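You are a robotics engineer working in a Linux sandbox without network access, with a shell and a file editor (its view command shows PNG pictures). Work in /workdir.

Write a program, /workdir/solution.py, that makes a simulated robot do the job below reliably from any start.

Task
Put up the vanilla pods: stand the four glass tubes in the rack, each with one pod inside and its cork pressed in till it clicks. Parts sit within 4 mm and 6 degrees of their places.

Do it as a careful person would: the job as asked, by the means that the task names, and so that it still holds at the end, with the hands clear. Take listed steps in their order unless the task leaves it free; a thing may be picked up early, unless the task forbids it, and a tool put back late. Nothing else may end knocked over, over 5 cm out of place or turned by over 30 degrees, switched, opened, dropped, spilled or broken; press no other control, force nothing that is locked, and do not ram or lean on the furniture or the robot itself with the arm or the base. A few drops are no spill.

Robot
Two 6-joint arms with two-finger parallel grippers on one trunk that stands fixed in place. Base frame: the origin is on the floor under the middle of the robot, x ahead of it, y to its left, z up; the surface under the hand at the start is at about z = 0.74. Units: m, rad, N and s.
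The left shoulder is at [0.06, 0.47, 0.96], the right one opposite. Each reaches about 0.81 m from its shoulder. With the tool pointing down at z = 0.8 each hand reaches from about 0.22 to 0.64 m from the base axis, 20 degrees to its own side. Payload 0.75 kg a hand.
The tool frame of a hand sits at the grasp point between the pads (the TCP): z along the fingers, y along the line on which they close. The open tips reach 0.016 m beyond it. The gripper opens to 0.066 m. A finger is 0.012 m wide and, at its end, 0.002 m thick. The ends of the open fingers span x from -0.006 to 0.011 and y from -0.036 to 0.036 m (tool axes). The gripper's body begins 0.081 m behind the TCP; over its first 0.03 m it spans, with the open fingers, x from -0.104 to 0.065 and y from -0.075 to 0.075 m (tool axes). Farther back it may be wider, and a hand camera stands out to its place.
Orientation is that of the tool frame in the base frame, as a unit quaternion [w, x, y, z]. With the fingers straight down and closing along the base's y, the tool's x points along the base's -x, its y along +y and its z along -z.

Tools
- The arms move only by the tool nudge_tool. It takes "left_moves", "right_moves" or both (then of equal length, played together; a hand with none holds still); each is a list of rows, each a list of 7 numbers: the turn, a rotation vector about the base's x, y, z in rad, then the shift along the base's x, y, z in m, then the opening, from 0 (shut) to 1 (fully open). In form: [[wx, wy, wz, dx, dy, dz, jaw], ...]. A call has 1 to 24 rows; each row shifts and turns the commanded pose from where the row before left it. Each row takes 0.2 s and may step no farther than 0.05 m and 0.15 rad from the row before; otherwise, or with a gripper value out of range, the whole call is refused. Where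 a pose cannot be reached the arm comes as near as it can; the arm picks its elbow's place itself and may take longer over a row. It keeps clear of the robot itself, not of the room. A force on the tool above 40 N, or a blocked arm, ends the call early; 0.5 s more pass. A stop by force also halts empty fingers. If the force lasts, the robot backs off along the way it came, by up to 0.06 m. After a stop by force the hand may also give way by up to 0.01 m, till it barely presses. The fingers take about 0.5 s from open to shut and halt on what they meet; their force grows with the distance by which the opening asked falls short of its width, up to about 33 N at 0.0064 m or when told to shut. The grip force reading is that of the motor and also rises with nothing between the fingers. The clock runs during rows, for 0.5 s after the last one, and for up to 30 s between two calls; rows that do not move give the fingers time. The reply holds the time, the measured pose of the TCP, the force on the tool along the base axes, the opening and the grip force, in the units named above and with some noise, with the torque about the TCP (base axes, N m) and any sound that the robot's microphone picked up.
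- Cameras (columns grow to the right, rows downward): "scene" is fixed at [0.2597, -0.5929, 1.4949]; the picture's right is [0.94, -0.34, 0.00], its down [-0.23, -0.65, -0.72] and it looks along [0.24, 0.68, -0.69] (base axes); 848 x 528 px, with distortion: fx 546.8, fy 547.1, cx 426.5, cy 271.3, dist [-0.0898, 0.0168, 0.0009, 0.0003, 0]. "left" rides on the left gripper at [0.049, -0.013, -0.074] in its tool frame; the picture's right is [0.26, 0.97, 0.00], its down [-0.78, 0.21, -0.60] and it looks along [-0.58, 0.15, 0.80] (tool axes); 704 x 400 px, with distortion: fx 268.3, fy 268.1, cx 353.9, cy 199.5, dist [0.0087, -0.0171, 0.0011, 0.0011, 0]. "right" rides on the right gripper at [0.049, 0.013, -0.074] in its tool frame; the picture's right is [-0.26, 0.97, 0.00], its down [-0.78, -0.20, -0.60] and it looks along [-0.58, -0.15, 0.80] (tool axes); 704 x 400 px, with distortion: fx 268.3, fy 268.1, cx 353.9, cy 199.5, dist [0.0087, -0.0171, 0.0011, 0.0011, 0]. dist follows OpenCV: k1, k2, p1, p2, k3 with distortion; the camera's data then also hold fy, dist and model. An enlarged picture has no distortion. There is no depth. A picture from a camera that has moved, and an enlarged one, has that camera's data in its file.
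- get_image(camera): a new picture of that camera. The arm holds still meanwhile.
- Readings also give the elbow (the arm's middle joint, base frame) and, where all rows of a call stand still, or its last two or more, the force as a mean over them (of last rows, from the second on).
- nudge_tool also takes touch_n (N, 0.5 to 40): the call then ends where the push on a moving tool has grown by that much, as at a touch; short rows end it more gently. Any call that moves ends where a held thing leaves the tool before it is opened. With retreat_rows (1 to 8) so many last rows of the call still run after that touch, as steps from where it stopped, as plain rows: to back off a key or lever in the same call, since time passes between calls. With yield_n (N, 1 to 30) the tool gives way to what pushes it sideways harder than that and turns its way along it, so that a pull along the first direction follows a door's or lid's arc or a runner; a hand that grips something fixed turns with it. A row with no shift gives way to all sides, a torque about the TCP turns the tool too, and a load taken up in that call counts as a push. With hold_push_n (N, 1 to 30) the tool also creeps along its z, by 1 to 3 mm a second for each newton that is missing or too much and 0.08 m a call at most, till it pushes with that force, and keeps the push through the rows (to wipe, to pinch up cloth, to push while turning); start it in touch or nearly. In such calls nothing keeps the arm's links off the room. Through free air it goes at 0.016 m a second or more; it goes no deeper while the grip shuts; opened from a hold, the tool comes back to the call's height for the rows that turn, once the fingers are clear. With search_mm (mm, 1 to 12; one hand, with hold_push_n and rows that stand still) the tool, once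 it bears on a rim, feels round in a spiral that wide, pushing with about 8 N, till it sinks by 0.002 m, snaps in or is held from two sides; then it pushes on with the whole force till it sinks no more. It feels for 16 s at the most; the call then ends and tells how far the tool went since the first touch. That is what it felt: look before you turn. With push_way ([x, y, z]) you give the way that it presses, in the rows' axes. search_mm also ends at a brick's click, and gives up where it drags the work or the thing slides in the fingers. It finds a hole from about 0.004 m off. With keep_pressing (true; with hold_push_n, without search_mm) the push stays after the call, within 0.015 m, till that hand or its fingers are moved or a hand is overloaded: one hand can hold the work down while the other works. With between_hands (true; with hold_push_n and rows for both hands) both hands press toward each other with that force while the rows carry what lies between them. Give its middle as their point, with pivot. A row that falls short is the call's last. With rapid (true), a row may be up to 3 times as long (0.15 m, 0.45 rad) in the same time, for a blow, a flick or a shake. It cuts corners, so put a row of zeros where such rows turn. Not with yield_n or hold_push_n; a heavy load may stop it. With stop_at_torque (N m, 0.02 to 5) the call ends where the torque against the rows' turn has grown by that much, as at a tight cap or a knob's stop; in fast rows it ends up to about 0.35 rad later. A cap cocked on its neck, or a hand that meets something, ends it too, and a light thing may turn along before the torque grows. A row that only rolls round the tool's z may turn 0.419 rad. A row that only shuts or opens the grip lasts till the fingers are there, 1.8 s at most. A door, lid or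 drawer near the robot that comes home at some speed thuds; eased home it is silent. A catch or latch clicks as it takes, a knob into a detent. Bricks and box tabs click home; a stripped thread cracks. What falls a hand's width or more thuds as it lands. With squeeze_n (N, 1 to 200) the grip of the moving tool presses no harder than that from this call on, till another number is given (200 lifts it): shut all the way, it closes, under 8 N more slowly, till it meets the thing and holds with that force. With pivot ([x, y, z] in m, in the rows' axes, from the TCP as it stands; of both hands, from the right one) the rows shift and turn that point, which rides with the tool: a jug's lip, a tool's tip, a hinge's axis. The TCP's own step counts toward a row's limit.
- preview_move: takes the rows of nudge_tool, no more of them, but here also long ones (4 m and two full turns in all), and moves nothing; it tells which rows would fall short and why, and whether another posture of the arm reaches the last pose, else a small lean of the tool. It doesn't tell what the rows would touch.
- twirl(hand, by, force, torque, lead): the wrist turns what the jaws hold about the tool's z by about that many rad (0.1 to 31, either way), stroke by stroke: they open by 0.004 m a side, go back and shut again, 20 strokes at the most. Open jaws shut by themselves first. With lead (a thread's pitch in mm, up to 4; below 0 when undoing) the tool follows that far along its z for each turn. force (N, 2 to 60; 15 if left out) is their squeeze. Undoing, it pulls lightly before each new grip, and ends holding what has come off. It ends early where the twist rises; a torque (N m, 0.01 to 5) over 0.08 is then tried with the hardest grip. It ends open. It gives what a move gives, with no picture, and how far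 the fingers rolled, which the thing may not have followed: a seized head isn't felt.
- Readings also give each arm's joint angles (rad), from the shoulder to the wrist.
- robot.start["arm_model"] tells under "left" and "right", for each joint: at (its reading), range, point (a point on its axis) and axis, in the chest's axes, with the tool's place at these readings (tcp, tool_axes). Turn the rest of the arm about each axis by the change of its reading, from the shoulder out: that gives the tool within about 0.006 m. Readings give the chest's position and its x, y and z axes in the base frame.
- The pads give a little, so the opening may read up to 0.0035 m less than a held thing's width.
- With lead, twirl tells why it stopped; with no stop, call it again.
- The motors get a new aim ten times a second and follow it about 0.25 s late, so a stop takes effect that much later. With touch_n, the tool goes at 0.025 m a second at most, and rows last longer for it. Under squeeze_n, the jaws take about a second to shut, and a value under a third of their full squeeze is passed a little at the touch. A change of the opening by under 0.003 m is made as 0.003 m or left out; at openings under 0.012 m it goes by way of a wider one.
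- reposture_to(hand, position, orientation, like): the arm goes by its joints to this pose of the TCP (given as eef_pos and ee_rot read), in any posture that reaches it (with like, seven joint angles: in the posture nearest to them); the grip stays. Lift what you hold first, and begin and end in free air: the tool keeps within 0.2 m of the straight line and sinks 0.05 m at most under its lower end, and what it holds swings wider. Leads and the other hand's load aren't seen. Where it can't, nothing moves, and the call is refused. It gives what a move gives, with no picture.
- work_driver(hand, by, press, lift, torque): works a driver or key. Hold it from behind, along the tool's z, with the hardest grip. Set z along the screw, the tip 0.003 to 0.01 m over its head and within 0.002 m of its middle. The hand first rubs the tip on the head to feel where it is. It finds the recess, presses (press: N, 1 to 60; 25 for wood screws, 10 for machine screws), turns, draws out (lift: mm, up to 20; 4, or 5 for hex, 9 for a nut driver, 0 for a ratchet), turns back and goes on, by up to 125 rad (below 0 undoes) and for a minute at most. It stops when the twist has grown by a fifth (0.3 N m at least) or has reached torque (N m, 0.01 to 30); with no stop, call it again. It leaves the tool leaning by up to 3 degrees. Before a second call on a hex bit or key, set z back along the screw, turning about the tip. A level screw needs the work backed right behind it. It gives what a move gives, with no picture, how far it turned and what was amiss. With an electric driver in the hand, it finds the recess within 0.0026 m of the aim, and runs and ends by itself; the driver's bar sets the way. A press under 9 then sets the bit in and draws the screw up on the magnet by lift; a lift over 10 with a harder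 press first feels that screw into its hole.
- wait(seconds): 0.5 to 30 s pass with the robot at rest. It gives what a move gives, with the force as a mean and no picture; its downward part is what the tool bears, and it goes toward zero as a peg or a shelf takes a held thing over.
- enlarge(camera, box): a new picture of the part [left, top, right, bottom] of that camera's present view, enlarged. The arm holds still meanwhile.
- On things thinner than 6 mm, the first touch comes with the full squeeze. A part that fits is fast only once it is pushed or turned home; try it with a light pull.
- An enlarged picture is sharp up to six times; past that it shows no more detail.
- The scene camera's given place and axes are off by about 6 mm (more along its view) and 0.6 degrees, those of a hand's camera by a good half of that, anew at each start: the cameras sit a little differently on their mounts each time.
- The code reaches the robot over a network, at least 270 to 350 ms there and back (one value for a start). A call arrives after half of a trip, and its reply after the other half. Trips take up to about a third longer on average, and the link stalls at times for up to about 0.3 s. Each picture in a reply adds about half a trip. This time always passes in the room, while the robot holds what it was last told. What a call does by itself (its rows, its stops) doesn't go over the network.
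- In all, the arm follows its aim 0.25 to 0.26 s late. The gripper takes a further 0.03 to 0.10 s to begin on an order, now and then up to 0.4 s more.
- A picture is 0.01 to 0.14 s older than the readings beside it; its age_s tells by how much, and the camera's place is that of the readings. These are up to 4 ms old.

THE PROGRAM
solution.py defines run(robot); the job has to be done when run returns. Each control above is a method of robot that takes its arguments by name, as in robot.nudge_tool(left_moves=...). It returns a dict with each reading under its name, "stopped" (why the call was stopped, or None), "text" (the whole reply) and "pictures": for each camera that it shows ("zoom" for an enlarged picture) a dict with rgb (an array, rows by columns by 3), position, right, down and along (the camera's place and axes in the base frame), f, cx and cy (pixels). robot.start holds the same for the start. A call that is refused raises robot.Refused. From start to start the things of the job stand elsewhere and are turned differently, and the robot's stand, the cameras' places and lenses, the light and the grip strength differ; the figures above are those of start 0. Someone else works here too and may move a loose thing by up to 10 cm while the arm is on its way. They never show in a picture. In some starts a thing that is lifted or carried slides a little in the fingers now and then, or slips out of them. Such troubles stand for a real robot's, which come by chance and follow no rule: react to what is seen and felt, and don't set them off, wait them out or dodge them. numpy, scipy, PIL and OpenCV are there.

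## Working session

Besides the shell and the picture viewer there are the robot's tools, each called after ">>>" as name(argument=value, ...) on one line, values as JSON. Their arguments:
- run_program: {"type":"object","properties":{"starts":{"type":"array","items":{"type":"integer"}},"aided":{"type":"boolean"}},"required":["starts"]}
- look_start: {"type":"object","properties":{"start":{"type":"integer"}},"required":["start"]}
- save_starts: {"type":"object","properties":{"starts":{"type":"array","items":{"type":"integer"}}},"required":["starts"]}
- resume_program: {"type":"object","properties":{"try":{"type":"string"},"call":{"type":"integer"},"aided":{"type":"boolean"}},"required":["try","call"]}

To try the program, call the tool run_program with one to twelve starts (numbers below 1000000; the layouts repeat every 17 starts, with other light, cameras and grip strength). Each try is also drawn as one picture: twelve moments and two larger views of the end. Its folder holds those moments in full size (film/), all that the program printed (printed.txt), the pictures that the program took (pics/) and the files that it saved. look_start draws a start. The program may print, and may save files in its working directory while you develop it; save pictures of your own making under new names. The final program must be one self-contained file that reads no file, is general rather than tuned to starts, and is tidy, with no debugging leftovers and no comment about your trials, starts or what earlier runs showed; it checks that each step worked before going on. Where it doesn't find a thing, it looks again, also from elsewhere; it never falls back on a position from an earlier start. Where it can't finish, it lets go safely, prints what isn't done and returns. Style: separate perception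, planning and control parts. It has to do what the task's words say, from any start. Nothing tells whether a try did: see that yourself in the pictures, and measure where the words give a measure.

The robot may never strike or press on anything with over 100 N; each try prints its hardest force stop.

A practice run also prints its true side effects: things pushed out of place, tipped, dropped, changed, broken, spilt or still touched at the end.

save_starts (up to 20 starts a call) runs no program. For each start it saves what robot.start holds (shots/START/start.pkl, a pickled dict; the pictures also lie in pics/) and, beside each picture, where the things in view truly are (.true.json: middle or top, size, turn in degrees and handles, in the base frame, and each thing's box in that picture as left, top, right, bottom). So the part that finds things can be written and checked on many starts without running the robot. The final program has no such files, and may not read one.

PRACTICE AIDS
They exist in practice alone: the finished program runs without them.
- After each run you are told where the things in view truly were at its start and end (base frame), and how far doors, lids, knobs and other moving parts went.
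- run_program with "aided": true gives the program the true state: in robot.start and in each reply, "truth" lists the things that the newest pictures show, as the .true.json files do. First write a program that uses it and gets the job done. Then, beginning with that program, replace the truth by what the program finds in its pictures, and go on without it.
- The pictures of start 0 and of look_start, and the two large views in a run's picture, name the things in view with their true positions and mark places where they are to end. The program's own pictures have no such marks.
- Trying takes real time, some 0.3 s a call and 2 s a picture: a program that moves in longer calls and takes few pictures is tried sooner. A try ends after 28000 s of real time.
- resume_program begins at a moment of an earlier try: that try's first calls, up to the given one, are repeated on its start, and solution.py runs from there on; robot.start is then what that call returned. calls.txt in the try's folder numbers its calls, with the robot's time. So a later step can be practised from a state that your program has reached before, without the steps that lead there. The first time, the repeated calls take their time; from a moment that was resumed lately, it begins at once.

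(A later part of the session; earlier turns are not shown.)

```bash
cd /workdir && dev/build.sh spy rec && grep -n "refit_loose" src/*.py && cat src/e_job.py
```

```text
2514 ../solution.py
src/b_parts.py:383:def refit_loose(views, part, fixtures, enough):
src/e_job.py:185:            seen = refit_loose(mask_views(views, self.world), part, self.world.fixtures, enough)


# =============================================================================
# The job
# =============================================================================

STAGES = (*KINDS, "click")
GRIP_WIDTH = {"tube": (0.019, 0.027), "pod": (0.002, 0.011), "cork": (0.022, 0.031)}
PARALLAX = 0.35  # the least at which views tell a place well
PATIENCE = 6  # setbacks after which a task is given up


class Job:
    """Works through the tasks (stage, hole) and looks at everything anew after each stage and each setback."""

    def __init__(self, robot):
        self.rig, self.world = Rig(robot), World()
        self.hands = list(self.rig.hands.values())
        self.rests = {hand: plan_rest(hand.arm, self.rig.camera_pose("scene")[:3, 3]) for hand in self.hands}
        self.setbacks = collections.Counter()
        self.surveyed_at = None  # the stage that was due at the last survey
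        self.drags_left = 8
        self.tries_left = 0      # to put the held part in as it is gripped

    # ------------------------------------------------------------------ looking

    def park(self, hands, solids):
        """Take the hands to their rests; where the other arm bars the way, it goes to its own rest first."""
        for hand in hands:
            hand.jaw = 0.0
            try:
                self.rig.travel(hand, self.rests[hand], solids)
            except NoPath:
                for each in (self.rig.other(hand), hand):
                    self.rig.travel(each, self.rests[each], solids)

    def calibrate(self):
        """Find the boards and the rack, and learn from them where the hands and cameras truly are."""
        for carrier in [self.rig.scene] + [hand.arm for hand in self.hands]:
            carrier.errors[:] = 0
        solids = ROOM + [block(np.eye(4), (0.3, -1, 0), (1, 1, 0.82))]
        self.park(self.hands[::-1], solids)
        views = [self.rig.look("scene", area) for area in [None] + SURVEY_AREAS[:3]]
        for hand in self.hands:
            for posture in np.radians(CALIBRATION_POSTURES[hand.name]):
                self.rig.travel(hand, posture, solids)
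                views.append(self.rig.look(hand.name))
            self.park([hand], solids)
        fixtures = find_fixtures(views)
        if len(fixtures) < len(FIXTURE_RANGE):
            raise Setback("the rack or a board is not in sight")
        if not calibrate(views, fixtures):
            raise Setback("the pictures do not agree with each other")
        balance_colours(views, fixtures)
        self.world.fixtures = fixtures

    def viewpoints(self, hand, points, steepness, busy=()):
        """Postures from which a hand sees the points, clear of the other arm and of the busy solids."""
        solids = world_solids(self.world) + self.rig.solids_of(self.rig.other(hand)) + list(busy)
        return plan_views(hand.arm, hand.q, points, solids, steepness, self.rig.random)

    def look_from(self, hand, postures, area, usable=None):
        """Views of an area from the postures in turn, until two usable ones are from different sides."""
        hand.jaw, views = 0.0, []
        for posture in postures:
            if parallax(views, area) < PARALLAX:
                with contextlib.suppress(NoPath):
                    self.rig.travel(hand, posture, world_solids(self.world))
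                    views += filter(usable, self.rig.look_with([hand.name], area))
        return views

    def look_round(self, hand, points, steepness, area):
        """Views of an area from different sides, aimed at the points, by a hand that is parked afterwards."""
        views = self.look_from(hand, self.viewpoints(hand, points, steepness), area)
        self.park([hand], world_solids(self.world))
        return views

    def survey(self):
        """With the arms out of the way, find everything anew."""
        world, free_hand = self.world, next(hand for hand in self.hands if not hand.held)
        self.park(self.hands, world_solids(world))
        whole = [self.rig.look("scene")]
        world.fixtures = {name: follow_fixture(whole, name, place) for name, place in world.fixtures.items()}
        area = rack_outline(world.fixtures["rack"], MOUTH + 0.02)
        views = self.rig.look_with(["scene"], area)
        rack = refit_rack(views, world.fixtures["rack"])
        if rack is None:
            others = self.look_round(free_hand, area, 1.0, WORK_AREA)
            rack = refit_rack(others, follow_fixture(others, "rack", world.fixtures["rack"])) if others else None
        if rack is None:
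            raise Setback("the rack is not in sight")
        world.fixtures["rack"] = rack
        views += [view for each in SURVEY_AREAS for view in self.rig.look_with(["scene"], each)]
        if any(world.filled):
            heights = RACK_TOP + np.array([0.02, 0.07, 0.12])
            points = np.vstack([world.column(hole, heights) for hole in range(len(HOLES))])
            views += self.look_round(free_hand, points, 0.6, area)
        update_world(world, views, [hand.held.kind for hand in self.hands if hand.held])
        self.surveyed_at = self.next_task()[0]

    def search(self, kind):
        """Look for loose parts of a kind with the hands' cameras, area by area, until one is clearly seen."""
        world = self.world
        places = [part.pose[:3, 3] for part in world.loose if part.kind == kind] or [world.seat(kind, 0)[:3, 3]]
        for area in sorted(SURVEY_AREAS, key=lambda area: np.linalg.norm(area.mean(0) - places, axis=1).min()):
            hand = self.rig.hands["left" if area[:, 1].mean() > 0 else "right"]
            views = self.rig.look_with(["scene"], area) + self.look_round(hand, area, 1.0, area)
            guesses = [part for part in world.loose if part.kind == kind and within(part.pose[:3, 3], area)]
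            found = find_loose(mask_views(views, world), kind, world.fixtures, area, [part.pose for part in guesses])
            eye = views[0].pose[:3, 3]
            found = weigh_doubts([part for part in found if part.score > CLEAR_FIT], world, eye)
            world.loose = found + [part for part in world.loose if part not in guesses
                                   and not any(part.kind == kind and overlap(part, each, eye) for each in found)]
            if found and found[0].score > GOOD_FIT:
                return

    # ------------------------------------------------------------------ taking hold

    def make_room(self, hand, tool):
        """Park the other arm if it is near to where this one is to go."""
        other = self.rig.other(hand)
        if clearance(hand.arm, hand.arm.solve(tool), 0.04, self.rig.solids_of(other)) < 0.06:
            self.park([other], world_solids(self.world))

    @staticmethod
    def take_hold(hand, pick, squeeze, widths):
        """Bring the open fingers round a thing and shut them on it."""
        hand.slide(poised(pick, 0.028))
        hand.settle(poised(pick, 0.028), tolerance=0.0015)
        hand.slide(pick, 0.008, strain=0)
        if distance(hand.pose, pick) < 0.011:
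            hand.settle(pick)
        if distance(hand.pose, pick) > 0.004:
            raise Setback("the fingers met something on their way")
        hand.grip(0, squeeze)
        if not widths[0] < hand.opening < widths[1]:
            raise Setback("the fingers did not get hold")

    def draw_rack(self):
        """Draw the rack toward where both hands reach over it. Returns whether there was a way."""
        plan = plan_drag([hand.arm for hand in self.hands], self.world) if self.drags_left else None
        if plan is None:
            return False
        self.drags_left -= 1
        arm, places, tools = plan
        hand = self.rig.hands[arm.name]
        hand.jaw = 1.0
        self.rig.travel(hand, arm.solve(poised(tools[0])), world_solids(self.world))
        seen = refit_rack(self.rig.look_with(["scene", hand.name], rack_outline(places[0])), places[0])
        if seen is None or np.abs((seen - places[0]) * [1, 1, 0.1]).max() > 0.006:
            raise Setback("the rack is not where it was seen")
        with hand.way_back(hand.pose, FULL_OPENING):
            self.take_hold(hand, flat_pose(*seen) @ inverse(flat_pose(*places[0])) @ tools[0], 33, (0.05, 0.064))
        try:
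            hand.haul(lifted(tools[1:], 0.002))
        finally:
            self.world.fixtures["rack"] = places[np.argmin([distance(hand.pose, tool) for tool in tools])]
            hand.relax()
            hand.grip(FULL_OPENING)
            hand.slide(poised(hand.pose), strain=0)
        return True

    def choose(self, kind, hole):
        """The hand, the part and the pick pose to go on with."""
        enough = (CLEAR_FIT, GOOD_FIT, 1.0)[min(self.setbacks[kind, hole], 2)]
        if not any(part.kind == kind and part.score > enough for part in self.world.loose):
            self.park(self.hands, world_solids(self.world))
            self.search(kind)
        parts = [part for part in self.world.loose if part.kind == kind]
        plan = plan_pick([hand.arm for hand in self.hands], self.world, parts, hole)
        if plan is None:
            self.world.doubted += parts
            raise Setback(f"no {kind} is within reach" if parts else f"no loose {kind} is in sight")
        arm, part, pick = plan
        return self.rig.hands[arm.name], part, pick

    def approach(self, hand, part, pick, hole):
        """Go near to a loose part and look at it. Returns the pick pose for where it truly lies."""
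        hand.jaw = HANDLING[part.kind].opening / FULL_OPENING
        enough = CLEAR_FIT if self.setbacks[part.kind, hole] < 2 else FAIR_FIT
        for _ in range(4):
            self.make_room(hand, pick)
            self.rig.travel(hand, hand.arm.solve(poised(pick)), world_solids(self.world))
            views = self.rig.look_with(["scene", hand.name], surround(part, 0.03))
            seen = refit_loose(mask_views(views, self.world), part, self.world.fixtures, enough)
            if seen is None:
                self.world.doubted.append(part)
                raise Setback(f"the {part.kind} is not where it was seen")
            moved, motion = end_distance(part, seen.pose), least_motion(part.pose, seen.pose)
            part.pose, part.score = seen.pose, seen.score
            others = world_solids(self.world, [part])
            if moved < 0.004 and np.isfinite(pick_cost(hand.arm, (motion @ pick)[None], part.kind, others)[0]):
                return motion @ pick
            plan = plan_pick([hand.arm], self.world, [part], hole)
            if plan is None:
                raise Setback(f"the {part.kind} is not within reach")
            pick = plan[2]
            if distance(hand.pose, poised(pick)) < 0.01 and np.linalg.norm(turn_between(hand.pose, pick)) < 0.2:
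                return pick
        raise Setback(f"the {part.kind} is seen in a new place each time")

    def fetch(self, kind, hole):
        """Take a loose part and lift it."""
        hand, part, pick = self.choose(kind, hole)
        handling = HANDLING[kind]
        try:
            pick = self.approach(hand, part, pick, hole)
            with hand.way_back(poised(pick), handling.opening):
                self.take_hold(hand, pick, handling.squeeze, GRIP_WIDTH[kind])
            hand.held, self.tries_left = Part(kind, in_fingers(pick, part)), 4
            self.world.loose.remove(part)
            with hand.way_back(lifted(pick, STANDOFF)):
                hand.slide(lifted(pick, STANDOFF))
            self.check_hold(hand)
        except Setback:
            self.world.misses.append(pick)
            raise

    @staticmethod
    def still_holds(hand):
        if hand.held and hand.opening < GRIP_WIDTH[hand.held.kind][0] / 2:
            hand.held = None
        return hand.held is not None

    def check_hold(self, hand):
        if not self.still_holds(hand):
            raise Setback("the part slipped out of the fingers")

    @staticmethod
    def let_go(hand, retreat):
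        """Open the fingers and take them away, by a function of the pose and the distance."""
        opening = 2 * RADIUS[hand.held.kind] + 0.012
        near, away = retreat(hand.pose, 0.025), retreat(hand.pose, STANDOFF)
        hand.held = None
        with hand.way_back(away, opening):
            hand.grip(opening)
            hand.slide(near, 0.008)
            hand.slide(away)

    def lay_down(self, hand, hole):
        """Lay the held part on the free table."""
        kind = hand.held.kind
        tools, cost = plan_laying(hand.arm, self.world, kind, inverse(hand.held.pose)[None], hole)
        if not np.isfinite(cost[0]):
            raise Setback(f"there is no place to lay the {kind} down")
        self.make_room(hand, tools[0])
        self.rig.travel(hand, hand.arm.solve(lifted(tools[0], STANDOFF)), world_solids(self.world))
        self.check_hold(hand)
        with hand.way_back(hand.pose):
            hand.slide(lifted(tools[0], 0.008))
            hand.settle(lifted(tools[0], 0.008))
            hand.slide(tools[0], 0.004, strain=0)
        self.world.loose.append(Part(kind, hand.pose @ hand.held.pose))
        self.let_go(hand, poised)

    def set_down(self, hand):
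        """Lower the held part to just above what is under it, and let go."""
        tools = lifted(hand.pose, -np.arange(0, 0.3, 0.003))
        postures = hand.arm.solve(tools)
        room = clearance(hand.arm, postures, hand.opening, world_solids(self.world), hand.held)
        free = np.logical_and.accumulate((joint_margin(postures) > 0) & (room > 0.002))
        hand.slide(tools[max(0, free.sum() - 1)], 0.008, strain=0)
        self.let_go(hand, poised)

    # ------------------------------------------------------------------ putting in place

    def plan_place(self, hand, hole):
        """Tool pose at which the held part is let go in its place, or None."""
        held = hand.held
        tools, cost = best_places(hand.arm, self.world, held.kind, hole, held.pose[None], world_solids(self.world))
        return tools[0] if np.isfinite(cost[0]) else None

    def sight_held(self, hand, hole, place):
        """Hold the part above its place and measure it against that place from several sides."""
        world, held, watcher = self.world, hand.held, self.rig.other(hand)
        hover, entry = lifted(place, rise(held, HOVER)), HANDLING[held.kind].entry - LENGTH[held.kind] / 2
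        points = world.column(hole, np.r_[entry - 0.03 * (held.kind != "tube"), entry + 0.004,
                                          entry + HOVER + np.linspace(0, 0.8, 4) * LENGTH[held.kind]])
        busy = [solid for tool in (hover, place, withdrawn(place))
                for solid in arm_solids(hand.arm, hand.arm.solve(tool), 0.04)]
        postures = self.viewpoints(watcher, points, 0.4, busy)
        watcher.jaw = 0.0
        self.rig.travel(watcher, next(iter(postures), self.rests[watcher]), world_solids(world))
        self.rig.travel(hand, hand.arm.solve(hover), world_solids(world))
        hand.settle(hover, foot(held))
        self.check_hold(hand)
        target = Part("tube", world.seat("tube", hole))
        area = np.vstack([surround(Part(held.kind, hover @ held.pose), 0.025), surround(target, 0.03)])
        usable = functools.partial(register, world=world, kind=held.kind, hole=hole)
        views = self.look_from(watcher, postures, area, usable)
        views += filter(usable, self.rig.look_with(["scene"], area))
        if len(views) < 2:
            raise Setback("the place is not seen where it was")
        seen = refit_held(views, held, hand.pose)
        if seen is None:
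            raise Setback(f"the {held.kind} is not seen in the fingers")
        hand.held = seen

    def aim(self, hand, hole):
        """Bring the held part right above its hole. Returns the tool pose that puts it in."""
        for _ in range(3):
            place = self.plan_place(hand, hole)
            if place is None:
                raise Setback(f"the {hand.held.kind} cannot be put in as it is held")
            self.sight_held(hand, hole, place)
            held = hand.held
            seen = Part(held.kind, hand.pose @ held.pose)
            goal = shift(self.world.column(hole, [HANDLING[held.kind].entry + HOVER])[0])
            place = lifted(least_motion(seen.pose, goal) @ hand.pose, -rise(held, HOVER))
            cost = place_cost(hand.arm, place[None], held, world_solids(self.world))[0]
            if end_distance(seen, goal) < 0.009 and np.isfinite(cost):
                return place
        raise Setback(f"the {hand.held.kind} does not come to rest above its hole")

    def lower(self, hand, place):
        """Bring the held part down into its hole. Returns whether it has entered; if not, it is lifted again."""
        held = hand.held
        hover, near, inside = (lifted(place, max(0.0, rise(held, gap))) for gap in (HOVER, 0.005, -0.014))
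        with hand.way_back(hover):
            hand.slide(near, 0.006)
            hand.settle(near, foot(held), 0.0007)
            hand.slide(inside, 0.004, strain=0)
            if hand.pose[2, 3] > inside[2, 3] + 0.006:
                hand.slide(hover, strain=0)
                return False
            if distance(inside, place) > 0.002:
                hand.slide(canted(place, held) if held.kind == "pod" else place, 0.008, strain=0)
        return True

    def put_in(self, hand, hole):
        """One try at putting the held part in its place."""
        kind, snaps = hand.held.kind, self.rig.snaps
        self.tries_left -= 1
        if not self.lower(hand, self.aim(hand, hole)):
            return
        self.let_go(hand, withdrawn)
        self.world.filled[hole] |= {kind, "click"} if kind == "cork" and self.rig.snaps > snaps else {kind}
        area = surround(Part("tube", self.world.seat("tube", hole)), 0.03)
        views = hide_behind_rack(self.rig.look_with(["scene", self.rig.other(hand).name], area), self.world)
        if kind not in find_contents(views, self.world, hole):
            raise Setback(f"the {kind} is not seen in its place")

    def press(self, hole):
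        """Press a cork home with the shut fingertips, harder and harder until it clicks."""
        plans = [plan_press(hand.arm, self.world, hole) for hand in self.hands]
        order = np.argsort([cost for cost, _ in plans])[:sum(np.isfinite(cost) for cost, _ in plans)]
        if not len(order):
            raise Setback("the cork is not within reach")
        best = order[self.setbacks["click", hole] % len(order)]
        hand, touch, seat = self.hands[best], plans[best][1], Part("cork", self.world.seat("cork", hole))
        hand.jaw = 0.0
        self.make_room(hand, touch)
        self.rig.travel(hand, hand.arm.solve(lifted(touch, STANDOFF)), world_solids(self.world))
        cork = fit_seated(self.rig.look_with(["scene", hand.name], surround(seat, 0.03)), "cork", seat.pose)
        if cork.score < FAINT_FIT:
            raise Setback("the cork is not seen in its place")
        touch, snaps = cork.pose @ inverse(seat.pose) @ touch, self.rig.snaps
        try:
            hand.slide(lifted(touch, 0.008))
            hand.settle(lifted(touch, 0.008), FINGERTIP, 0.0015)
            hand.slide(touch, 0.004, strain=0)
            for force in range(8, 37, 4):
                if self.rig.snaps == snaps:
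                    hand.follow([hand.arm.solve(touch)], strain=hand.strain_for(-force * UP, FINGERTIP))
        finally:
            if self.rig.snaps > snaps:
                self.world.filled[hole].add("click")
            hand.relax()
            hand.slide(lifted(touch, STANDOFF), strain=0)
        if self.rig.snaps == snaps:
            raise Setback("the cork did not click")

    # ------------------------------------------------------------------ the whole

    def open_tasks(self):
        """What is still to do, stage by stage and the farthest hole first."""
        holes = range(len(HOLES))
        if self.world.fixtures:
            holes = sorted(holes, key=lambda hole: -self.world.seat("tube", hole)[0, 3])
        return [(stage, hole) for stage in STAGES for hole in holes if stage not in self.world.filled[hole]]

    def next_task(self):
        """The first open task that can be done and is not given up, or (None, None)."""
        return next(((stage, hole) for stage, hole in self.open_tasks() if self.setbacks[stage, hole] < PATIENCE
                     and self.world.filled[hole] == set(STAGES[:STAGES.index(stage)])), (None, None))

    def advance(self):
        """Take the next step. Returns whether there was one."""
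        stage, hole = self.next_task()
        holder = next((hand for hand in self.hands if hand.held), None)
        slack = 2 if any(self.world.filled) and self.setbacks[stage, hole] < 3 else 1
        if holder:
            if holder.held.kind == stage and self.tries_left > 0 and self.plan_place(holder, hole) is not None:
                self.put_in(holder, hole)
            else:
                self.lay_down(holder, hole or 0)
                self.survey()
        elif stage != self.surveyed_at:
            self.survey()
        elif stage is None:
            return False
        elif rack_offset(self.world.fixtures["rack"]) > slack and self.draw_rack():
            self.survey()
        elif stage == "click":
            self.press(hole)
        else:
            self.fetch(stage, hole)
        return True

    def work(self):
        for _ in range(4 * PATIENCE):
            try:
                for hand in self.hands:
                    self.still_holds(hand)
                if not self.world.fixtures:
                    self.calibrate()
                self.survey()
                while self.advance():
                    pass
                return
            except Setback as setback:
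                print(f"Setback: {setback}.")
                self.setbacks[self.next_task()] += 1

    def wind_up(self):
        """Leave the hands empty and clear, and tell what is not done."""
        for hand in self.hands:
            with contextlib.suppress(Setback):
                if self.still_holds(hand):
                    self.lay_down(hand, 0)
            with contextlib.suppress(Setback):
                if self.still_holds(hand):
                    self.set_down(hand)
                self.park([hand], world_solids(self.world))
        for stage, hole in self.open_tasks():
            print(f"Not done: {stage} at hole {hole + 1}.")
        if not self.open_tasks():
            print("All four tubes stand in the rack, each with a pod inside and its cork clicked in.")


def run(robot):
    job = Job(robot)
    try:
        job.work()
    finally:
        job.wind_up()
```

>>> run_program(starts=[82,86,85])

```text
start 82: the program ran to its end; ended at 1787 s after 702 calls; force stops 0; side effects: none; picture: runs/027_start82/film.png
truly, at the start (base frame, m): tube rack middle [0.547, 0.226, 0.769], turned -167.0 degrees; glass tube middle [0.605, 0.539, 0.767], turned 88.0 degrees; glass tube middle [0.603, 0.483, 0.767], turned 88.0 degrees; glass tube middle [0.6, 0.42, 0.767], turned 88.0 degrees; glass tube middle [0.598, 0.36, 0.767], turned 88.0 degrees; whole vanilla pod middle [0.569, -0.011, 0.764], turned 98.0 degrees; whole vanilla pod middle [0.576, -0.063, 0.764], turned 98.0 degrees; whole vanilla pod middle [0.584, -0.114, 0.764], turned 98.0 degrees; whole vanilla pod middle [0.591, -0.166, 0.764], turned 98.0 degrees; cork middle [0.493, 0.092, 0.754], turned -59.0 degrees; cork middle [0.658, -0.216, 0.752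], turned -129.0 degrees; cork middle [0.476, -0.11, 0.762], turned -157.0 degrees; cork middle [0.468, -0.185, 0.763], turned -82.0 degrees; pod board middle [0.546, -0.095, 0.753], turned -82.0 degrees
truly, at the end (base frame, m): tube rack middle [0.382, 0.079, 0.769], turned -175.0 degrees; glass tube middle [0.356, 0.076, 0.84], turned 1.0 degrees; glass tube middle [0.459, 0.086, 0.84], turned -21.0 degrees; glass tube middle [0.408, 0.081, 0.84], turned 12.0 degrees; glass tube middle [0.304, 0.071, 0.84], turned -6.0 degrees; whole vanilla pod middle [0.305, 0.074, 0.83], turned 101.0 degrees; whole vanilla pod middle [0.353, 0.077, 0.83], turned 157.0 degrees; whole vanilla pod middle [0.405, 0.084, 0.83], turned 143.0 degrees; whole vanilla pod middle [0.457, 0.088, 0.83], turned 146.0 degrees; cork middle [0.304, 0.071, 0.924], turned -92.0 degrees; cork middle [0.356, 0.076, 0.924], turned 34.0 degrees; cork middle [0.459, 0.086, 0.924], turned 165.0 degrees; cork middle [0.408, 0.081, 0.924], turned 20.0 degrees
Setback: the cork is not seen in the fingers.
All four tubes stand in the rack, each with a pod inside and its cork clicked in.

start 86: the program ran to its end; ended at 1680 s after 650 calls; force stops 0; side effects: none; picture: runs/027_start86/film.png
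truly, at the start (base frame, m): tube rack middle [0.557, 0.077, 0.769], turned -141.0 degrees; glass tube middle [0.578, 0.442, 0.767], turned 86.0 degrees; glass tube middle [0.574, 0.386, 0.767], turned 86.0 degrees; glass tube middle [0.569, 0.323, 0.767], turned 86.0 degrees; glass tube middle [0.564, 0.263, 0.767], turned 86.0 degrees; whole vanilla pod middle [0.603, -0.121, 0.764], turned 90.0 degrees; whole vanilla pod middle [0.603, -0.173, 0.764], turned 90.0 degrees; whole vanilla pod middle [0.603, -0.225, 0.764], turned 90.0 degrees; whole vanilla pod middle [0.603, -0.277, 0.764], turned 90.0 degrees; cork middle [0.501, -0.047, 0.753], turned -90.0 degrees; cork middle [0.477, -0.254, 0.762], turned -15.0 degrees; cork middle [0.581, -0.321, 0.753], turned 97.0 degrees; cork middle [0.452, -0.32, 0.753], turned -175.0 degrees; pod board middle [0.568, -0.2, 0.753], turned -90.0 degrees
truly, at the end (base frame, m): tube rack middle [0.384, 0.044, 0.769], turned 168.0 degrees; glass tube middle [0.46, 0.028, 0.84], turned 6.0 degrees; glass tube middle [0.41, 0.038, 0.84], turned -21.0 degrees; glass tube middle [0.359, 0.049, 0.84], turned -10.0 degrees; glass tube middle [0.307, 0.059, 0.84], turned -16.0 degrees; whole vanilla pod middle [0.305, 0.062, 0.83], turned 150.0 degrees; whole vanilla pod middle [0.356, 0.05, 0.83], turned 179.0 degrees; whole vanilla pod middle [0.457, 0.028, 0.829], turned 167.0 degrees; whole vanilla pod middle [0.406, 0.038, 0.83], turned -172.0 degrees; cork middle [0.307, 0.059, 0.924], turned 157.0 degrees; cork middle [0.359, 0.049, 0.924], turned -47.0 degrees; cork middle [0.41, 0.038, 0.924], turned 75.0 degrees; cork middle [0.46, 0.028, 0.924], turned -48.0 degrees
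All four tubes stand in the rack, each with a pod inside and its cork clicked in.

start 85: the program ran to its end; ended at 1789 s after 672 calls; force stops 0; side effects: none; picture: runs/027_start85/film.png
truly, at the start (base frame, m): tube rack middle [0.553, 0.194, 0.769], turned 176.0 degrees; glass tube middle [0.566, 0.492, 0.767], turned 95.0 degrees; glass tube middle [0.571, 0.436, 0.767], turned 95.0 degrees; glass tube middle [0.576, 0.373, 0.767], turned 95.0 degrees; glass tube middle [0.582, 0.313, 0.767], turned 95.0 degrees; whole vanilla pod middle [0.61, -0.067, 0.764], turned 90.0 degrees; whole vanilla pod middle [0.61, -0.119, 0.764], turned 90.0 degrees; whole vanilla pod middle [0.611, -0.171, 0.764], turned 90.0 degrees; whole vanilla pod middle [0.611, -0.223, 0.764], turned 90.0 degrees; cork middle [0.461, -0.047, 0.762], turned 89.0 degrees; cork middle [0.562, -0.309, 0.753], turned 109.0 degrees; cork middle [0.486, -0.096, 0.762], turned 75.0 degrees; cork middle [0.486, -0.224, 0.763], turned -90.0 degrees; pod board middle [0.576, -0.146, 0.753], turned -90.0 degrees; tube board middle [0.573, 0.405, 0.751], turned -85.0 degrees
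truly, at the end (base frame, m): tube rack middle [0.401, 0.056, 0.769], turned 173.0 degrees; glass tube middle [0.479, 0.046, 0.84], turned 12.0 degrees; glass tube middle [0.426, 0.052, 0.84], turned -14.0 degrees; glass tube middle [0.375, 0.06, 0.84], turned -1.0 degrees; glass tube middle [0.323, 0.065, 0.84], turned -10.0 degrees; whole vanilla pod middle [0.324, 0.069, 0.83], turned 91.0 degrees; whole vanilla pod middle [0.371, 0.062, 0.83], turned 146.0 degrees; whole vanilla pod middle [0.422, 0.053, 0.83], turned 167.0 degrees; whole vanilla pod middle [0.475, 0.046, 0.83], turned -160.0 degrees; cork middle [0.426, 0.052, 0.924], turned 44.0 degrees; cork middle [0.323, 0.065, 0.924], turned -111.0 degrees; cork middle [0.479, 0.046, 0.924], turned 37.0 degrees; cork middle [0.375, 0.06, 0.924], turned -113.0 degrees; tube board middle [0.574, 0.405, 0.751], turned -85.0 degrees
All four tubes stand in the rack, each with a pod inside and its cork clicked in.
```

```bash
cd /workdir && ps aux --sort=-%cpu | head -8 && free -m && uptime && df -h /workdir | tail -1 && ls -la --time-style=full-iso runs/027_*/ | grep -E "runs/|film.png|printed|spy|calls" ; for s in 82 86 85; do ls -la --time-style=full-iso runs/027_start$s/pics | sed -n '4p;$p'; tail -2 runs/027_start$s/spy.txt; done
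```

```text
USER       PID %CPU %MEM    VSZ   RSS TTY      STAT START   TIME COMMAND
root         1  0.5  0.3  68600 15536 ?        S<Ll 00:47   6:33 /process_api --firecracker-init --addr 0.0.0.0:2024 --max-ws-buffer-size 32768 --block-local-connections --log-vsock-port 5002 --control-vsock-port 5001 --listen-vsock-port 2024 --tcp-readiness-only --auth-required
root      6877  0.5  0.0      0     0 ?        I    08:11   3:34 [kdamond.0]
root        43  0.0  0.0      0     0 ?        SN   00:47   0:29 [khugepaged]
root     12450  0.0  0.0      0     0 ?        I    19:43   0:00 [kworker/1:0-virtio_vsock]
root     12460  0.0  0.0      0     0 ?        I    19:45   0:00 [kworker/0:0-cgroup_pidlist_destroy]
root     11959  0.0  0.0      0     0 ?        I    17:59   0:01 [kworker/0:1-cgroup_pidlist_destroy]
               total        used        free      shared  buff/cache   available
Mem:            3984         360        3551          13         333        3623
Swap:              0           0           0
 19:49:35 up 19:01,  0 users,  load average: 0.03, 0.13, 0.22
/dev/vda        252G   11G   71G  13% /
runs/027_start82/:
-rw-r--r--   1 agent agent   15710 1970-01-01 00:00:00.000000000 +0000 calls.txt
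-rw-r--r--   1 agent agent 1498281 1970-01-01 00:00:00.000000000 +0000 film.png
-rw-r--r--   1 agent agent     128 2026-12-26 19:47:43.700848075 +0000 printed.txt
-rw-r--r--   1 agent agent   11876 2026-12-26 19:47:43.700848075 +0000 spy.txt
runs/027_start85/:
-rw-r--r--   1 agent agent   15052 1970-01-01 00:00:00.000000000 +0000 calls.txt
-rw-r--r--   1 agent agent 1425055 1970-01-01 00:00:00.000000000 +0000 film.png
-rw-r--r--   1 agent agent      82 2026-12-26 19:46:55.256850251 +0000 printed.txt
-rw-r--r--   1 agent agent   10214 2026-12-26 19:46:55.252850251 +0000 spy.txt
runs/027_start86/:
-rw-r--r--   1 agent agent   14508 1970-01-01 00:00:00.000000000 +0000 calls.txt
-rw-r--r--   1 agent agent 1562068 1970-01-01 00:00:00.000000000 +0000 film.png
-rw-r--r--   1 agent agent      82 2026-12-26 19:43:44.448858820 +0000 printed.txt
-rw-r--r--   1 agent agent   10163 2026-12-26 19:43:44.444858820 +0000 spy.txt
-rw-r--r-- 1 agent agent    275 1970-01-01 00:00:00.000000000 +0000 000_left.json
-rw-r--r-- 1 agent agent 428324 1970-01-01 00:00:00.000000000 +0000 759_zoom.png
702   world rack [0.383 0.081 0.1  ]  tpc!|tpc!|tpc!|tpc!
702 wind_up t=1787 cpu=337
-rw-r--r-- 1 agent agent    272 1970-01-01 00:00:00.000000000 +0000 000_left.json
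-rw-r--r-- 1 agent agent 380719 1970-01-01 00:00:00.000000000 +0000 707_zoom.png
650   world rack [ 0.385  0.044 -0.209]  tpc!|tpc!|tpc!|tpc!
650 wind_up t=1680 cpu=306
-rw-r--r-- 1 agent agent    273 1970-01-01 00:00:00.000000000 +0000 000_left.json
-rw-r--r-- 1 agent agent 434506 1970-01-01 00:00:00.000000000 +0000 729_zoom.png
672   world rack [ 0.401  0.053 -0.127]  tpc!|tpc!|tpc!|tpc!
672 wind_up t=1789 cpu=327
```

```bash
cd /workdir && grep -n -B14 -A12 SETBACK runs/027_start82/spy.txt | cut -c1-200; grep -c . runs/027_*/spy.txt; grep -n "stopped" runs/027_*/spy.txt | cut -c1-200
```

```text
167-540    reg left True [1.0 0.1 -0.9] head -15
168-541    reg scene False [-0.0 0.0 0.0] head 73
169-541   held cork 0.34 foot moved [-1.3 -0.7 -4.7] at[355.6 78.1 949.3] tilt 1 
170-546   lower True [0.1 0.5 3.9]
171-551     hole 1 tube 0.28 cork 0.47 shadow ['l 0.45']
172-551 fetch cork 0 t=1409 cpu=267
173-551   chose right [532.8 40.4 754.8] lean 37 angle 54
174-555   near cork 0.56 moved 1.5 at[532.9 41.4 753.8] tilt 90
175-561   width 27.8
176-561 put_in right 0 t=1461 cpu=296
177-568    reg left True [0.8 -0.2 -0.3] head -16
178-572    reg left True [1.1 0.7 -0.2] head -105
179-573    reg scene False [0.0 0.0 0.0] head 77
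180-573   held None
181:573 SETBACK in put_in the cork is not seen in the fingers
182-573 survey t=1498 cpu=301
183-579   rack [0.1 -0.1 0.9]
184-593     hole 0 tube 0.63 cork 0.00 shadow ['s 0.48', 's 0.51', 's 0.50', 'l 0.24', 'l 0.27']
185-593     hole 1 tube 0.54 cork 0.66 shadow ['s 0.54', 's 0.55', 's 0.54', 's 0.55', 's 0.55', 'l 0.39', 'l 0.54']
186-593     hole 2 tube 0.61 cork 0.60 shadow ['s 0.56', 's 0.54', 's 0.56', 's 0.55', 's 0.55', 'l 0.40', 'l 0.64']
187-593     hole 3 tube 0.50 cork 0.45 shadow ['s 0.51', 's 0.50', 's 0.51', 's 0.50', 'l 0.39', 'l 0.53']
188-593   world rack [0.383 0.081 0.1  ]  tp|tpc|tpc|tpc
189-593 put_in right 0 t=1546 cpu=311
190-598    reg left True [0.0 -0.1 -1.0] head -105
191-601    reg left True [0.1 -0.5 -1.3] head -15
192-602    reg scene False [0.0 0.0 0.0] head 77
193-602   held cork 0.43 foot moved [-1.6 -1.2 1.1] at[303.9 71.6 951.8] tilt 4 
runs/027_start82/spy.txt:218
runs/027_start85/spy.txt:206
runs/027_start86/spy.txt:205
```

```bash
cd /workdir && cat src/a_model.py src/d_control.py
```

```text
"""Put up the vanilla pods: tubes into the rack, a pod into each tube, a cork on top.

The program has five parts: models (shapes and kinematics), perception (pictures
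to poses), planning (poses to paths), control (paths to robot calls) and the job.
All poses are 4 x 4 matrices in one world frame, whose plane z = TABLE is the
table top. The z axis of a part points the way that is up once it is in place.
"""
import collections
import contextlib
import functools
import itertools
from dataclasses import dataclass, field

import cv2
import numpy as np
from scipy.spatial.distance import cdist
from scipy.spatial.transform import Rotation

# =============================================================================
# Models: dimensions, frames, kinematics
# =============================================================================

KINDS = ("tube", "pod", "cork")
TABLE = 0.74
BOARD_TOP = TABLE + 0.008
RACK_TOP = TABLE + 0.058
BOARD_HALF = {"tube board": (0.110, 0.125), "pod board": (0.125, 0.110)}
RACK_FOOT_HALF = (0.115, 0.045)
RACK_BLOCK_HALF = (0.107, 0.030)
HOLES = (np.arange(4) - 1.5) * 0.052
RINGS = np.column_stack([np.full(4, -0.09), HOLES, np.full(4, TABLE + 0.022)])  # tops of the corks' rings
HOLE_RADIUS = 0.0148
HOLE_FLOOR = TABLE + 0.0175
LENGTH = {"tube": 0.165, "pod": 0.136, "cork": 0.026}
RADIUS = {"tube": 0.012, "pod": 0.004, "cork": 0.014}
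LABEL = (0.0435, 0.0615)
PLUG_RADIUS = 0.009
CORK_TILTS = (0, 64, 90, 180)  # degrees at which a cork rests on a flat top
POD_BOW = 0.0035
POD_PROFILE = ((-0.068, -0.058, -0.045, 0.035, 0.045, 0.055, 0.068),    # heights
               (0.0013, 0.0029, 0.0033, 0.0033, 0.0023, 0.0016, 0.0013))  # radii
MOUTH = HOLE_FLOOR + LENGTH["tube"]
SEAT = {"tube": HOLE_FLOOR + LENGTH["tube"] / 2,
        "pod": HOLE_FLOOR + 0.002 + LENGTH["pod"] / 2,
        "cork": MOUTH + 0.0015}

SIDES = {"left": -1, "right": 1}
UPPER_ARM, FOREARM, HAND_LENGTH = np.hypot(0.3, 0.06), 0.3, 0.1995
ELBOW_BEND = np.arctan2(0.06, 0.3)
# Used joint ranges: they keep off the stops, the stretched elbow and the straight wrist.
JOINT_LOW = np.array([-1.9, -1.6, 0.48, -2.88, 0.30, -2.88])
JOINT_HIGH = np.array([1.9, 1.195, 2.90, 2.88, 2.05, 2.88])
FULL_OPENING = 0.066
PAD_X = 0.003
FINGERTIP = np.array([PAD_X, 0.0, 0.016])
UP = np.array([0.0, 0.0, 1.0])
SPINS = np.radians(np.arange(0, 360, 7.5))


def unit(v):
    return v / np.maximum(np.linalg.norm(v, axis=-1, keepdims=True), 1e-12)


def turn(axis, angle):
    """Poses that turn by the angles about the coordinate axis 0, 1 or 2."""
    angle = np.asarray(angle, float)
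    pose = np.tile(np.eye(4), angle.shape + (1, 1))
    i, j = (axis + 1) % 3, (axis + 2) % 3
    pose[..., i, i] = pose[..., j, j] = np.cos(angle)
    pose[..., j, i] = np.sin(angle)
    pose[..., i, j] = -np.sin(angle)
    return pose


def shift(vector):
    vector = np.asarray(vector, float)
    pose = np.tile(np.eye(4), vector.shape[:-1] + (1, 1))
    pose[..., :3, 3] = vector
    return pose


def twist(values):
    """Poses from rows of a shift and a rotation vector."""
    values = np.asarray(values, float)
    pose = shift(values[..., :3])
    pose[..., :3, :3] = Rotation.from_rotvec(values[..., 3:]).as_matrix()
    return pose


def flat_pose(x, y, yaw):
    return shift(np.stack(np.broadcast_arrays(x, y, 0.0), -1)) @ turn(2, yaw)


def axis_pose(origin, axis):
    """Poses with the given z axis and a level y axis."""
    axis = unit(np.asarray(axis, float))
    return (shift(origin) @ turn(2, np.arctan2(axis[..., 1], axis[..., 0]))
            @ turn(1, np.arccos(np.clip(axis[..., 2], -1, 1))))


def inverse(pose):
    return np.linalg.inv(pose)


def carry(pose, points):
    """Points [n, 3] given in the poses [..., 4, 4], as [..., n, 3]."""
    return points @ np.swapaxes(pose[..., :3, :3], -1, -2) + pose[..., None, :3, 3]


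def turn_between(a, b):
    """Rotation vector, in world axes, that takes pose a to pose b."""
    return Rotation.from_matrix(b[..., :3, :3] @ np.swapaxes(a[..., :3, :3], -1, -2)).as_rotvec()


def distance(a, b):
    return float(np.linalg.norm(a[:3, 3] - b[:3, 3]))


def least_motion(pose, goal):
    """The motion that gives a pose the origin and the z axis of a goal, with the least turn."""
    normal = np.cross(pose[:3, 2], goal[:3, 2])
    angle = np.arctan2(np.linalg.norm(normal), pose[:3, 2] @ goal[:3, 2])
    return twist(np.r_[goal[:3, 3], angle * unit(normal)]) @ shift(-pose[:3, 3])


def grid(*axes):
    """All combinations of the values, as one column per argument."""
    return [column.ravel() for column in np.meshgrid(*axes, indexing="ij")]


def box_points(xs, ys, zs):
    return np.stack(grid(xs, ys, zs), -1)


def spine(kind, count):
    """Points along a part's axis, from end to end."""
    return np.linspace(-0.5, 0.5, count)[:, None] * LENGTH[kind] * UP


def pod_bow(heights):
    """How far a pod's spine lies off its axis, along its y."""
    return POD_BOW * (0.5 - (2 * heights / LENGTH["pod"]) ** 2)


def finger_slice(side, opening, z):
    """Corners of a finger's cross-section at the height z of the tool frame."""
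    levels = [-0.078, -0.06, -0.05, -0.04, 0.016]
    low = np.interp(z, levels, [-0.028, -0.028, -0.028, -0.025, -0.002])
    high = np.interp(z, levels, [0.022, 0.025, 0.026, 0.022, 0.008])
    thick = np.interp(z, levels, [0.026, 0.027, 0.026, 0.023, 0.002])
    return box_points([low, (low + high) / 2, high], side * (opening / 2 + np.array([0, thick])), [z])


def hand_pieces(opening):
    """The hand as point sets in the tool frame: fingers, rail, both cameras, motor."""
    levels = [0.016, 0.008, 0.0, -0.01, -0.024, -0.04, -0.052, -0.078]
    fingers = [np.vstack([finger_slice(side, opening, z) for z in levels]) for side in (-1, 1)]
    return fingers + [
        box_points([-0.03, 0.0, 0.026], np.linspace(-0.078, 0.078, 9), [-0.078, -0.108]),
        box_points([0.035, 0.05, 0.066], [-0.024, 0.0, 0.024], [-0.076, -0.1]),
        box_points([-0.05, -0.075, -0.1, -0.122], [-0.024, 0.0, 0.024], [-0.096, -0.12, -0.145]),
        box_points([-0.032, 0.0, 0.03], [-0.025, 0.025], [-0.12, -0.15, -0.18])]


class Arm:
    """Kinematics of one arm. Joint angles are as read; poses are corrected by `errors`."""

    ERROR_SPREAD = [0.01] * 3 + [0.04] * 3 + [0.004] * 3 + [0.003] * 3 + [0.006] * 3

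    def __init__(self, name):
        self.name, self.side = name, SIDES[name]
        self.shoulder = np.array([0.06, -0.47 * self.side, 0.96])
        self.errors = np.zeros(15)  # joint offsets, shift of the base, twist of the camera
        self.mount = np.eye(4)      # nominal pose of the camera in the tool frame
        self.cast = np.zeros(3)     # of the camera's colours

    def links(self, q):
        """Nominal poses of the elbow, the wrist and the tool."""
        upper = shift(self.shoulder) @ turn(2, self.side * q[..., 0]) @ turn(1, q[..., 1] + ELBOW_BEND)
        elbow = upper @ shift(UPPER_ARM * UP) @ turn(1, q[..., 2] - ELBOW_BEND)
        wrist = elbow @ shift(FOREARM * UP) @ turn(2, self.side * q[..., 3])
        tool = wrist @ turn(1, q[..., 4]) @ turn(2, self.side * q[..., 5]) @ shift(HAND_LENGTH * UP)
        return elbow, wrist, tool

    def nominal(self, q):
        return self.links(q)[2]

    def tool(self, q):
        return shift(self.errors[6:9]) @ self.nominal(q + self.errors[:6])

    def slopes(self, q, point):
        """Jacobian of a point of the tool frame: its shift and turn for each joint."""
        now, moved = self.tool(q), self.tool(q + 1e-5 * np.eye(6))
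        return 1e5 * np.hstack([(carry(moved, point[None]) - carry(now, point[None]))[:, 0],
                                turn_between(now, moved)]).T

    def camera_in_tool(self):
        return self.mount @ twist(self.errors[9:])

    def corrected(self, reported, q):
        """True pose of the hand's camera, from the reported one."""
        return self.tool(q) @ inverse(self.nominal(q)) @ reported @ twist(self.errors[9:])

    def pieces(self, q, opening):
        """The arm as convex point sets in the world."""
        tool, bones = self.tool(q), self.bones(q)
        fingers = hand_pieces(opening)
        hand = [finger[6 * k:6 * k + 12] for finger in fingers[:2] for k in range(7)] + fingers[2:]
        joints = [a + share * (b - a) for a, b in zip(bones, bones[1:]) for share in (0, 0.33, 0.67)] + [bones[-1]]
        radii = (0.045, 0.05, 0.062, 0.07, 0.045, 0.045, 0.045)
        balls = [joint + radius * unit(box_points(*[(-1, 0, 1)] * 3)) for joint, radius in zip(joints, radii)]
        return [carry(tool, piece) for piece in hand] + [np.vstack(pair) for pair in zip(balls, balls[1:])]

    def solve(self, pose):
        """Joint angles for tool poses; those out of reach come out beyond the joint ranges."""
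        wrist = pose[..., :3, 3] - HAND_LENGTH * pose[..., :3, 2] - self.shoulder - self.errors[6:9]
        cosine = ((wrist ** 2).sum(-1) - UPPER_ARM ** 2 - FOREARM ** 2) / (2 * UPPER_ARM * FOREARM)
        bend = np.arccos(np.clip(cosine, -1, 1))
        yaw = np.arctan2(wrist[..., 1], wrist[..., 0])
        pitch = (np.arctan2(np.hypot(wrist[..., 0], wrist[..., 1]), wrist[..., 2])
                 - np.arctan2(FOREARM * np.sin(bend), UPPER_ARM + FOREARM * np.cos(bend)))
        rest = turn(1, -pitch - bend) @ turn(2, -yaw) @ pose
        return np.stack([self.side * yaw, pitch - ELBOW_BEND, bend + ELBOW_BEND,
                         self.side * np.arctan2(rest[..., 1, 2], rest[..., 0, 2]),
                         np.arccos(np.clip(rest[..., 2, 2], -1, 1)),
                         self.side * np.arctan2(rest[..., 2, 1], -rest[..., 2, 0])], -1) - self.errors[:6]

    def bones(self, q):
        """Shoulder, elbow and wrist points [..., 3, 3]."""
        elbow, wrist, _ = self.links(q + self.errors[:6])
        shoulder = np.broadcast_to(self.shoulder, elbow.shape[:-2] + (3,))
        return np.stack([shoulder, elbow[..., :3, 3], wrist[..., :3, 3]], -2) + self.errors[6:9]


def joint_margin(q):
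    return np.minimum(q - JOINT_LOW, JOINT_HIGH - q).min(-1)


@dataclass(eq=False)
class Part:
    """A tube, pod or cork. The pose is in the world, or in the tool frame while it is held."""
    kind: str
    pose: np.ndarray
    score: float = 0.0


def surround(part, margin):
    """Corners of a box round a part."""
    wide, long = RADIUS[part.kind] + margin, LENGTH[part.kind] / 2 + margin
    return carry(part.pose, box_points([-wide, wide], [-wide, wide], [-long, long]))


def foot(part):
    """The end of a part that enters first."""
    return carry(part.pose, spine(part.kind, 2))[0]


def within(points, area):
    """Whether points lie over an area, which is given by its corners."""
    return ((area.min(0) < points) & (points < area.max(0)))[..., :2].all(-1)


def end_distance(part, pose):
    """How far the ends of a part are from where they would be at another pose."""
    ends = spine(part.kind, 2)
    return float(np.linalg.norm(carry(part.pose, ends) - carry(pose, ends), axis=1).max())


@dataclass
class World:
    """What is known of the table."""
    fixtures: dict = field(default_factory=dict)  # boards and rack: name -> (x, y, yaw)
    loose: list = field(default_factory=list)
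    filled: list = field(default_factory=lambda: [set() for _ in HOLES])  # kinds in each hole, and "click"
    misses: list = field(default_factory=list)  # tool poses at which a part could not be taken
    doubted: list = field(default_factory=list)  # parts that were out of reach, or not there on a closer look

    def seat(self, kind, hole):
        """Pose of a part that is in place."""
        return flat_pose(*self.fixtures["rack"]) @ shift([HOLES[hole], 0, SEAT[kind]])

    def column(self, hole, heights):
        """Points above a hole."""
        return self.seat("tube", hole)[:3, 3] * [1, 1, 0] + np.outer(heights, UP)


# =============================================================================
# Control: moving the arms, gripping, taking pictures
# =============================================================================

class Setback(Exception):
    """A step could not be done or did not work; the job looks again and tries anew."""


class NoPath(Setback):
    """No free way was found; nothing has moved."""


class Hand:
    """Drives one arm, whose soft joints sag and stick within a band of friction round their command."""

    SAG = np.array([0, -21, -7, 2, 0, 0]) * 1e-3
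    FRICTION = np.array([2.5, 10.5, 4.5, 2.5, 2.5, 2]) * 1e-3
    SCATTER = np.array([1, 2, 1.5, 1.5, 1.5, 1.5]) * 1e-3
    STIFFNESS = np.array([64, 200, 235, 75, 80, 60])

    def __init__(self, rig, name):
        self.rig, self.name, self.arm = rig, name, Arm(name)
        self.arm.mount = inverse(self.arm.nominal(self.q)) @ reported_pose(rig.readings["pictures"][name])
        self.sag = self.SAG.copy()
        self.command = None  # joint command; None while it is not known
        self.jaw = 1.0
        self.held = None

    @property
    def q(self):
        return np.delete(np.array(self.rig.readings[self.name + "_joint angles"], float), 2)

    @property
    def pose(self):
        return self.arm.tool(self.q)

    @property
    def opening(self):
        return self.rig.readings[self.name + "_gripper_width"]

    def anchor(self):
        """Command the present posture absolutely, so that the command is known."""
        command = np.clip(self.q, JOINT_LOW - 0.05, JOINT_HIGH + 0.05) + self.sag
        pose = self.arm.nominal(command)
        self.rig.call("reposture_to", hand=self.name, position=pose[:3, 3].tolist(),
                      orientation=np.roll(Rotation.from_matrix(pose[:3, :3]).as_quat(), 1).tolist(),
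                      like=np.insert(command, 2, 0.0).tolist())
        self.command = command

    def send(self, commands, **options):
        """Play joint commands as rows of the tool."""
        if self.command is None:
            self.anchor()
        commands = np.vstack([joint_line(self.command, commands[0], 0.05), commands[1:]])
        poses = self.arm.nominal(commands)
        turned = np.cumsum(np.vstack([np.zeros(3), turn_between(poses[:-1], poses[1:])]), axis=0)
        # The robot reads four decimals; rounding the running sums keeps the errors from adding up.
        steps = np.diff(np.column_stack([turned, poses[:, :3, 3]]).round(4), axis=0)
        rows = np.column_stack([steps, np.full(len(steps), self.jaw)])
        self.command = None
        for chunk in np.array_split(rows, (len(rows) + 23) // 24):
            reply = self.rig.call("nudge_tool", **{self.name + "_moves": chunk.tolist()}, **options)
            if reply["stopped"] or "out of reach" in reply["text"]:
                raise Setback(f"the {self.name} arm stopped: {reply['stopped'] or 'out of reach'}")
        self.command = commands[-1]

    def follow(self, postures, step=0.028, strain=None):
        """Go through the postures by about `step` metres a row.

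        `strain` is added to the commands to bear a load. Without it the way is free and the sag is learned.
        """
        corners = np.vstack([self.q, postures])
        line = np.vstack([corners[:1]] + [joint_line(a, b, 0.005)[1:] for a, b in zip(corners, corners[1:])])
        poses = self.arm.nominal(line)
        effort = np.maximum(np.linalg.norm(np.diff(poses[:, :3, 3], axis=0), axis=1) / step,
                            np.linalg.norm(turn_between(poses[:-1], poses[1:]), axis=1) / min(0.095, 6 * step))
        effort = np.r_[0, np.cumsum(effort + 1e-9)]
        marks = np.linspace(0, effort[-1], int(effort[-1]) + 2)[1:]
        offset = self.sag if strain is None else self.sag + strain
        commands, reached, way = [], self.q, np.zeros(6)
        for target in np.column_stack([np.interp(marks, effort, joint) for joint in line.T]):
            moving = np.abs(target - reached) > 0.0005
            way = np.where(moving, np.sign(target - reached), way)
            reached = np.where(moving, target, reached)
            commands.append(reached + offset + way * self.FRICTION)
        self.send(np.array(commands + commands[-1:] * 2 + [reached + offset]))
        if strain is None:
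            self.sag = np.clip(self.sag + 0.5 * (reached - self.q), self.SAG - 0.02, self.SAG + 0.02)

    def slide(self, pose, step=0.012, strain=None):
        """Take the tool straight to a pose."""
        line = tool_line(self.arm, self.pose, pose)
        if joint_margin(line[1:]).min() < -0.04 or np.abs(np.diff(line, axis=0)).max() > 0.3:
            raise Setback(f"the {self.name} arm has no straight way")
        self.follow(line[1:], step, strain)

    def settle(self, pose, point=np.zeros(3), tolerance=0.001):
        """Trim the tool's pose, above all at a point of the tool frame, by as few joints as will do."""
        before = np.zeros(6)
        for _ in range(8):
            slopes = self.arm.slopes(self.q, point) * [[1], [1], [0.6], [0.04], [0.04], [0.04]]
            error = np.r_[(carry(pose, point[None]) - carry(self.pose, point[None]))[0] * [1, 1, 0.6],
                          0.04 * turn_between(self.pose, pose)]
            if np.linalg.norm(error) < tolerance:
                return
            trims = []
            for used in itertools.product((0, 1), repeat=6):
                moved = slopes * used
                trim = np.linalg.solve(moved.T @ moved + 1e-4 * np.eye(6), moved.T @ error)
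                trims.append((((error - moved @ trim) ** 2).sum() + ((moved * self.SCATTER) ** 2).sum(), trim))
            trim = min(trims, key=lambda entry: entry[0])[1]
            if not trim.any():
                return
            overshot = error @ before < -0.5 * before @ before
            self.follow([self.q + (trim / 2 if overshot else trim)])
            before = error

    def haul(self, poses):
        """Take the tool through poses against a level drag that is learned on the way."""
        pull = 0.0
        for pose in poses:
            way = unit((pose - self.pose)[:3, 3] * [1, 1, 0])
            step = 0.004 if self.q[2] < 1.0 else 0.008  # a stretched elbow makes friction read as force
            self.follow([self.arm.solve(pose)], step, self.strain_for(pull * way, np.zeros(3)))
            pull = np.clip(pull + 150 * (pose - self.pose)[:3, 3] @ way, 0.0, 8.0)

    def strain_for(self, force, point):
        """Joint deflections with which a point of the tool frame pushes with the force."""
        return force @ self.arm.slopes(self.q, point)[:3] / self.STIFFNESS

    def relax(self):
        """Stop pushing on anything."""
        self.send((self.q + self.sag)[None])

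    def grip(self, opening, squeeze=None):
        """Set the opening in metres, and wait for the fingers."""
        self.jaw = float(np.clip(opening / FULL_OPENING, 0, 1))
        if self.command is None:
            self.anchor()
        self.send(np.tile(self.command, (4 if squeeze else 2, 1)), **({"squeeze_n": squeeze} if squeeze else {}))

    @contextlib.contextmanager
    def way_back(self, pose, opening=None):
        """After a setback in a tight place, stop pushing, open if told, and go straight back to the pose."""
        try:
            yield
        except Setback:
            self.relax()
            if opening is not None:
                self.grip(opening)
            self.slide(pose, strain=0)
            raise


class Rig:
    """The robot with its two hands and three cameras."""

    def __init__(self, robot):
        self.robot, self.readings = robot, dict(robot.start)
        self.lenses = dict(robot.start["pictures"])
        self.scene = Camera()
        self.random = np.random.default_rng(0)
        self.snaps = 0  # how many the microphone has heard
        self.hands = {name: Hand(self, name) for name in SIDES}

    def call(self, tool, **arguments):
        try:
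            reply = getattr(self.robot, tool)(**arguments)
        except self.robot.Refused as refusal:
            raise Setback(f"{tool} was refused: {refusal}") from refusal
        self.readings.update(reply)
        self.snaps += any(line.startswith("heard") and ("snap" in line or "click" in line)
                          for line in reply["text"].splitlines())
        return reply

    def other(self, hand):
        return next(each for each in self.hands.values() if each is not hand)

    def solids_of(self, hand):
        return arm_solids(hand.arm, hand.q, hand.opening)

    def travel(self, hand, goal, solids):
        """Move a hand through free air to a posture."""
        if np.abs(goal - hand.q).max() < 0.02:
            return
        opening = hand.opening if hand.held else max(hand.opening, hand.jaw * FULL_OPENING)
        solids = solids + self.solids_of(self.other(hand))
        path = plan_path(hand.arm, hand.q, goal, opening, solids, hand.held, self.random)
        if path is None:
            raise NoPath(f"the {hand.name} arm has no free path")
        hand.follow(path)

    def camera_pose(self, name):
        if name == "scene":
            return self.scene.corrected(reported_pose(self.lenses[name]), None)
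        return self.hands[name].pose @ self.hands[name].arm.camera_in_tool()

    def look(self, name, points=None):
        """A view from a camera, enlarged so that it just holds the points; None if they are out of sight."""
        lens = self.lenses[name]
        size = np.array(lens["rgb"].shape[1::-1])
        low, high = np.zeros(2), size
        if points is not None:
            local = carry(inverse(self.camera_pose(name)), points)
            flat = np.clip(local[:, :2] / np.maximum(local[:, 2:], 0.02), -1.4, 1.4)
            flat *= 1 + lens["dist"][0] * (flat ** 2).sum(1, keepdims=True)
            pixels = np.clip(flat * lens["f"] + [lens["cx"], lens["cy"]], 0, size)
            if np.ptp(pixels, axis=0).min() < 3:
                return None
            span = size * np.clip((np.ptp(pixels, axis=0) / size).max(), 1 / 6, 1)
            low = np.clip((pixels.min(0) + pixels.max(0) - span) / 2, 0, size - span)
            high = low + span
        reply = self.call("enlarge", camera=name, box=np.r_[low, high].round().astype(int).tolist())
        blockers = [(hand.arm, hand.q, hand.opening) for hand in self.hands.values()]
        if name == "scene":
            return View(reply["pictures"]["zoom"], self.scene, None, blockers)
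        return View(reply["pictures"]["zoom"], self.hands[name].arm, self.hands[name].q, blockers)

    def look_with(self, names, points):
        return [view for view in (self.look(name, points) for name in names) if view is not None]
```

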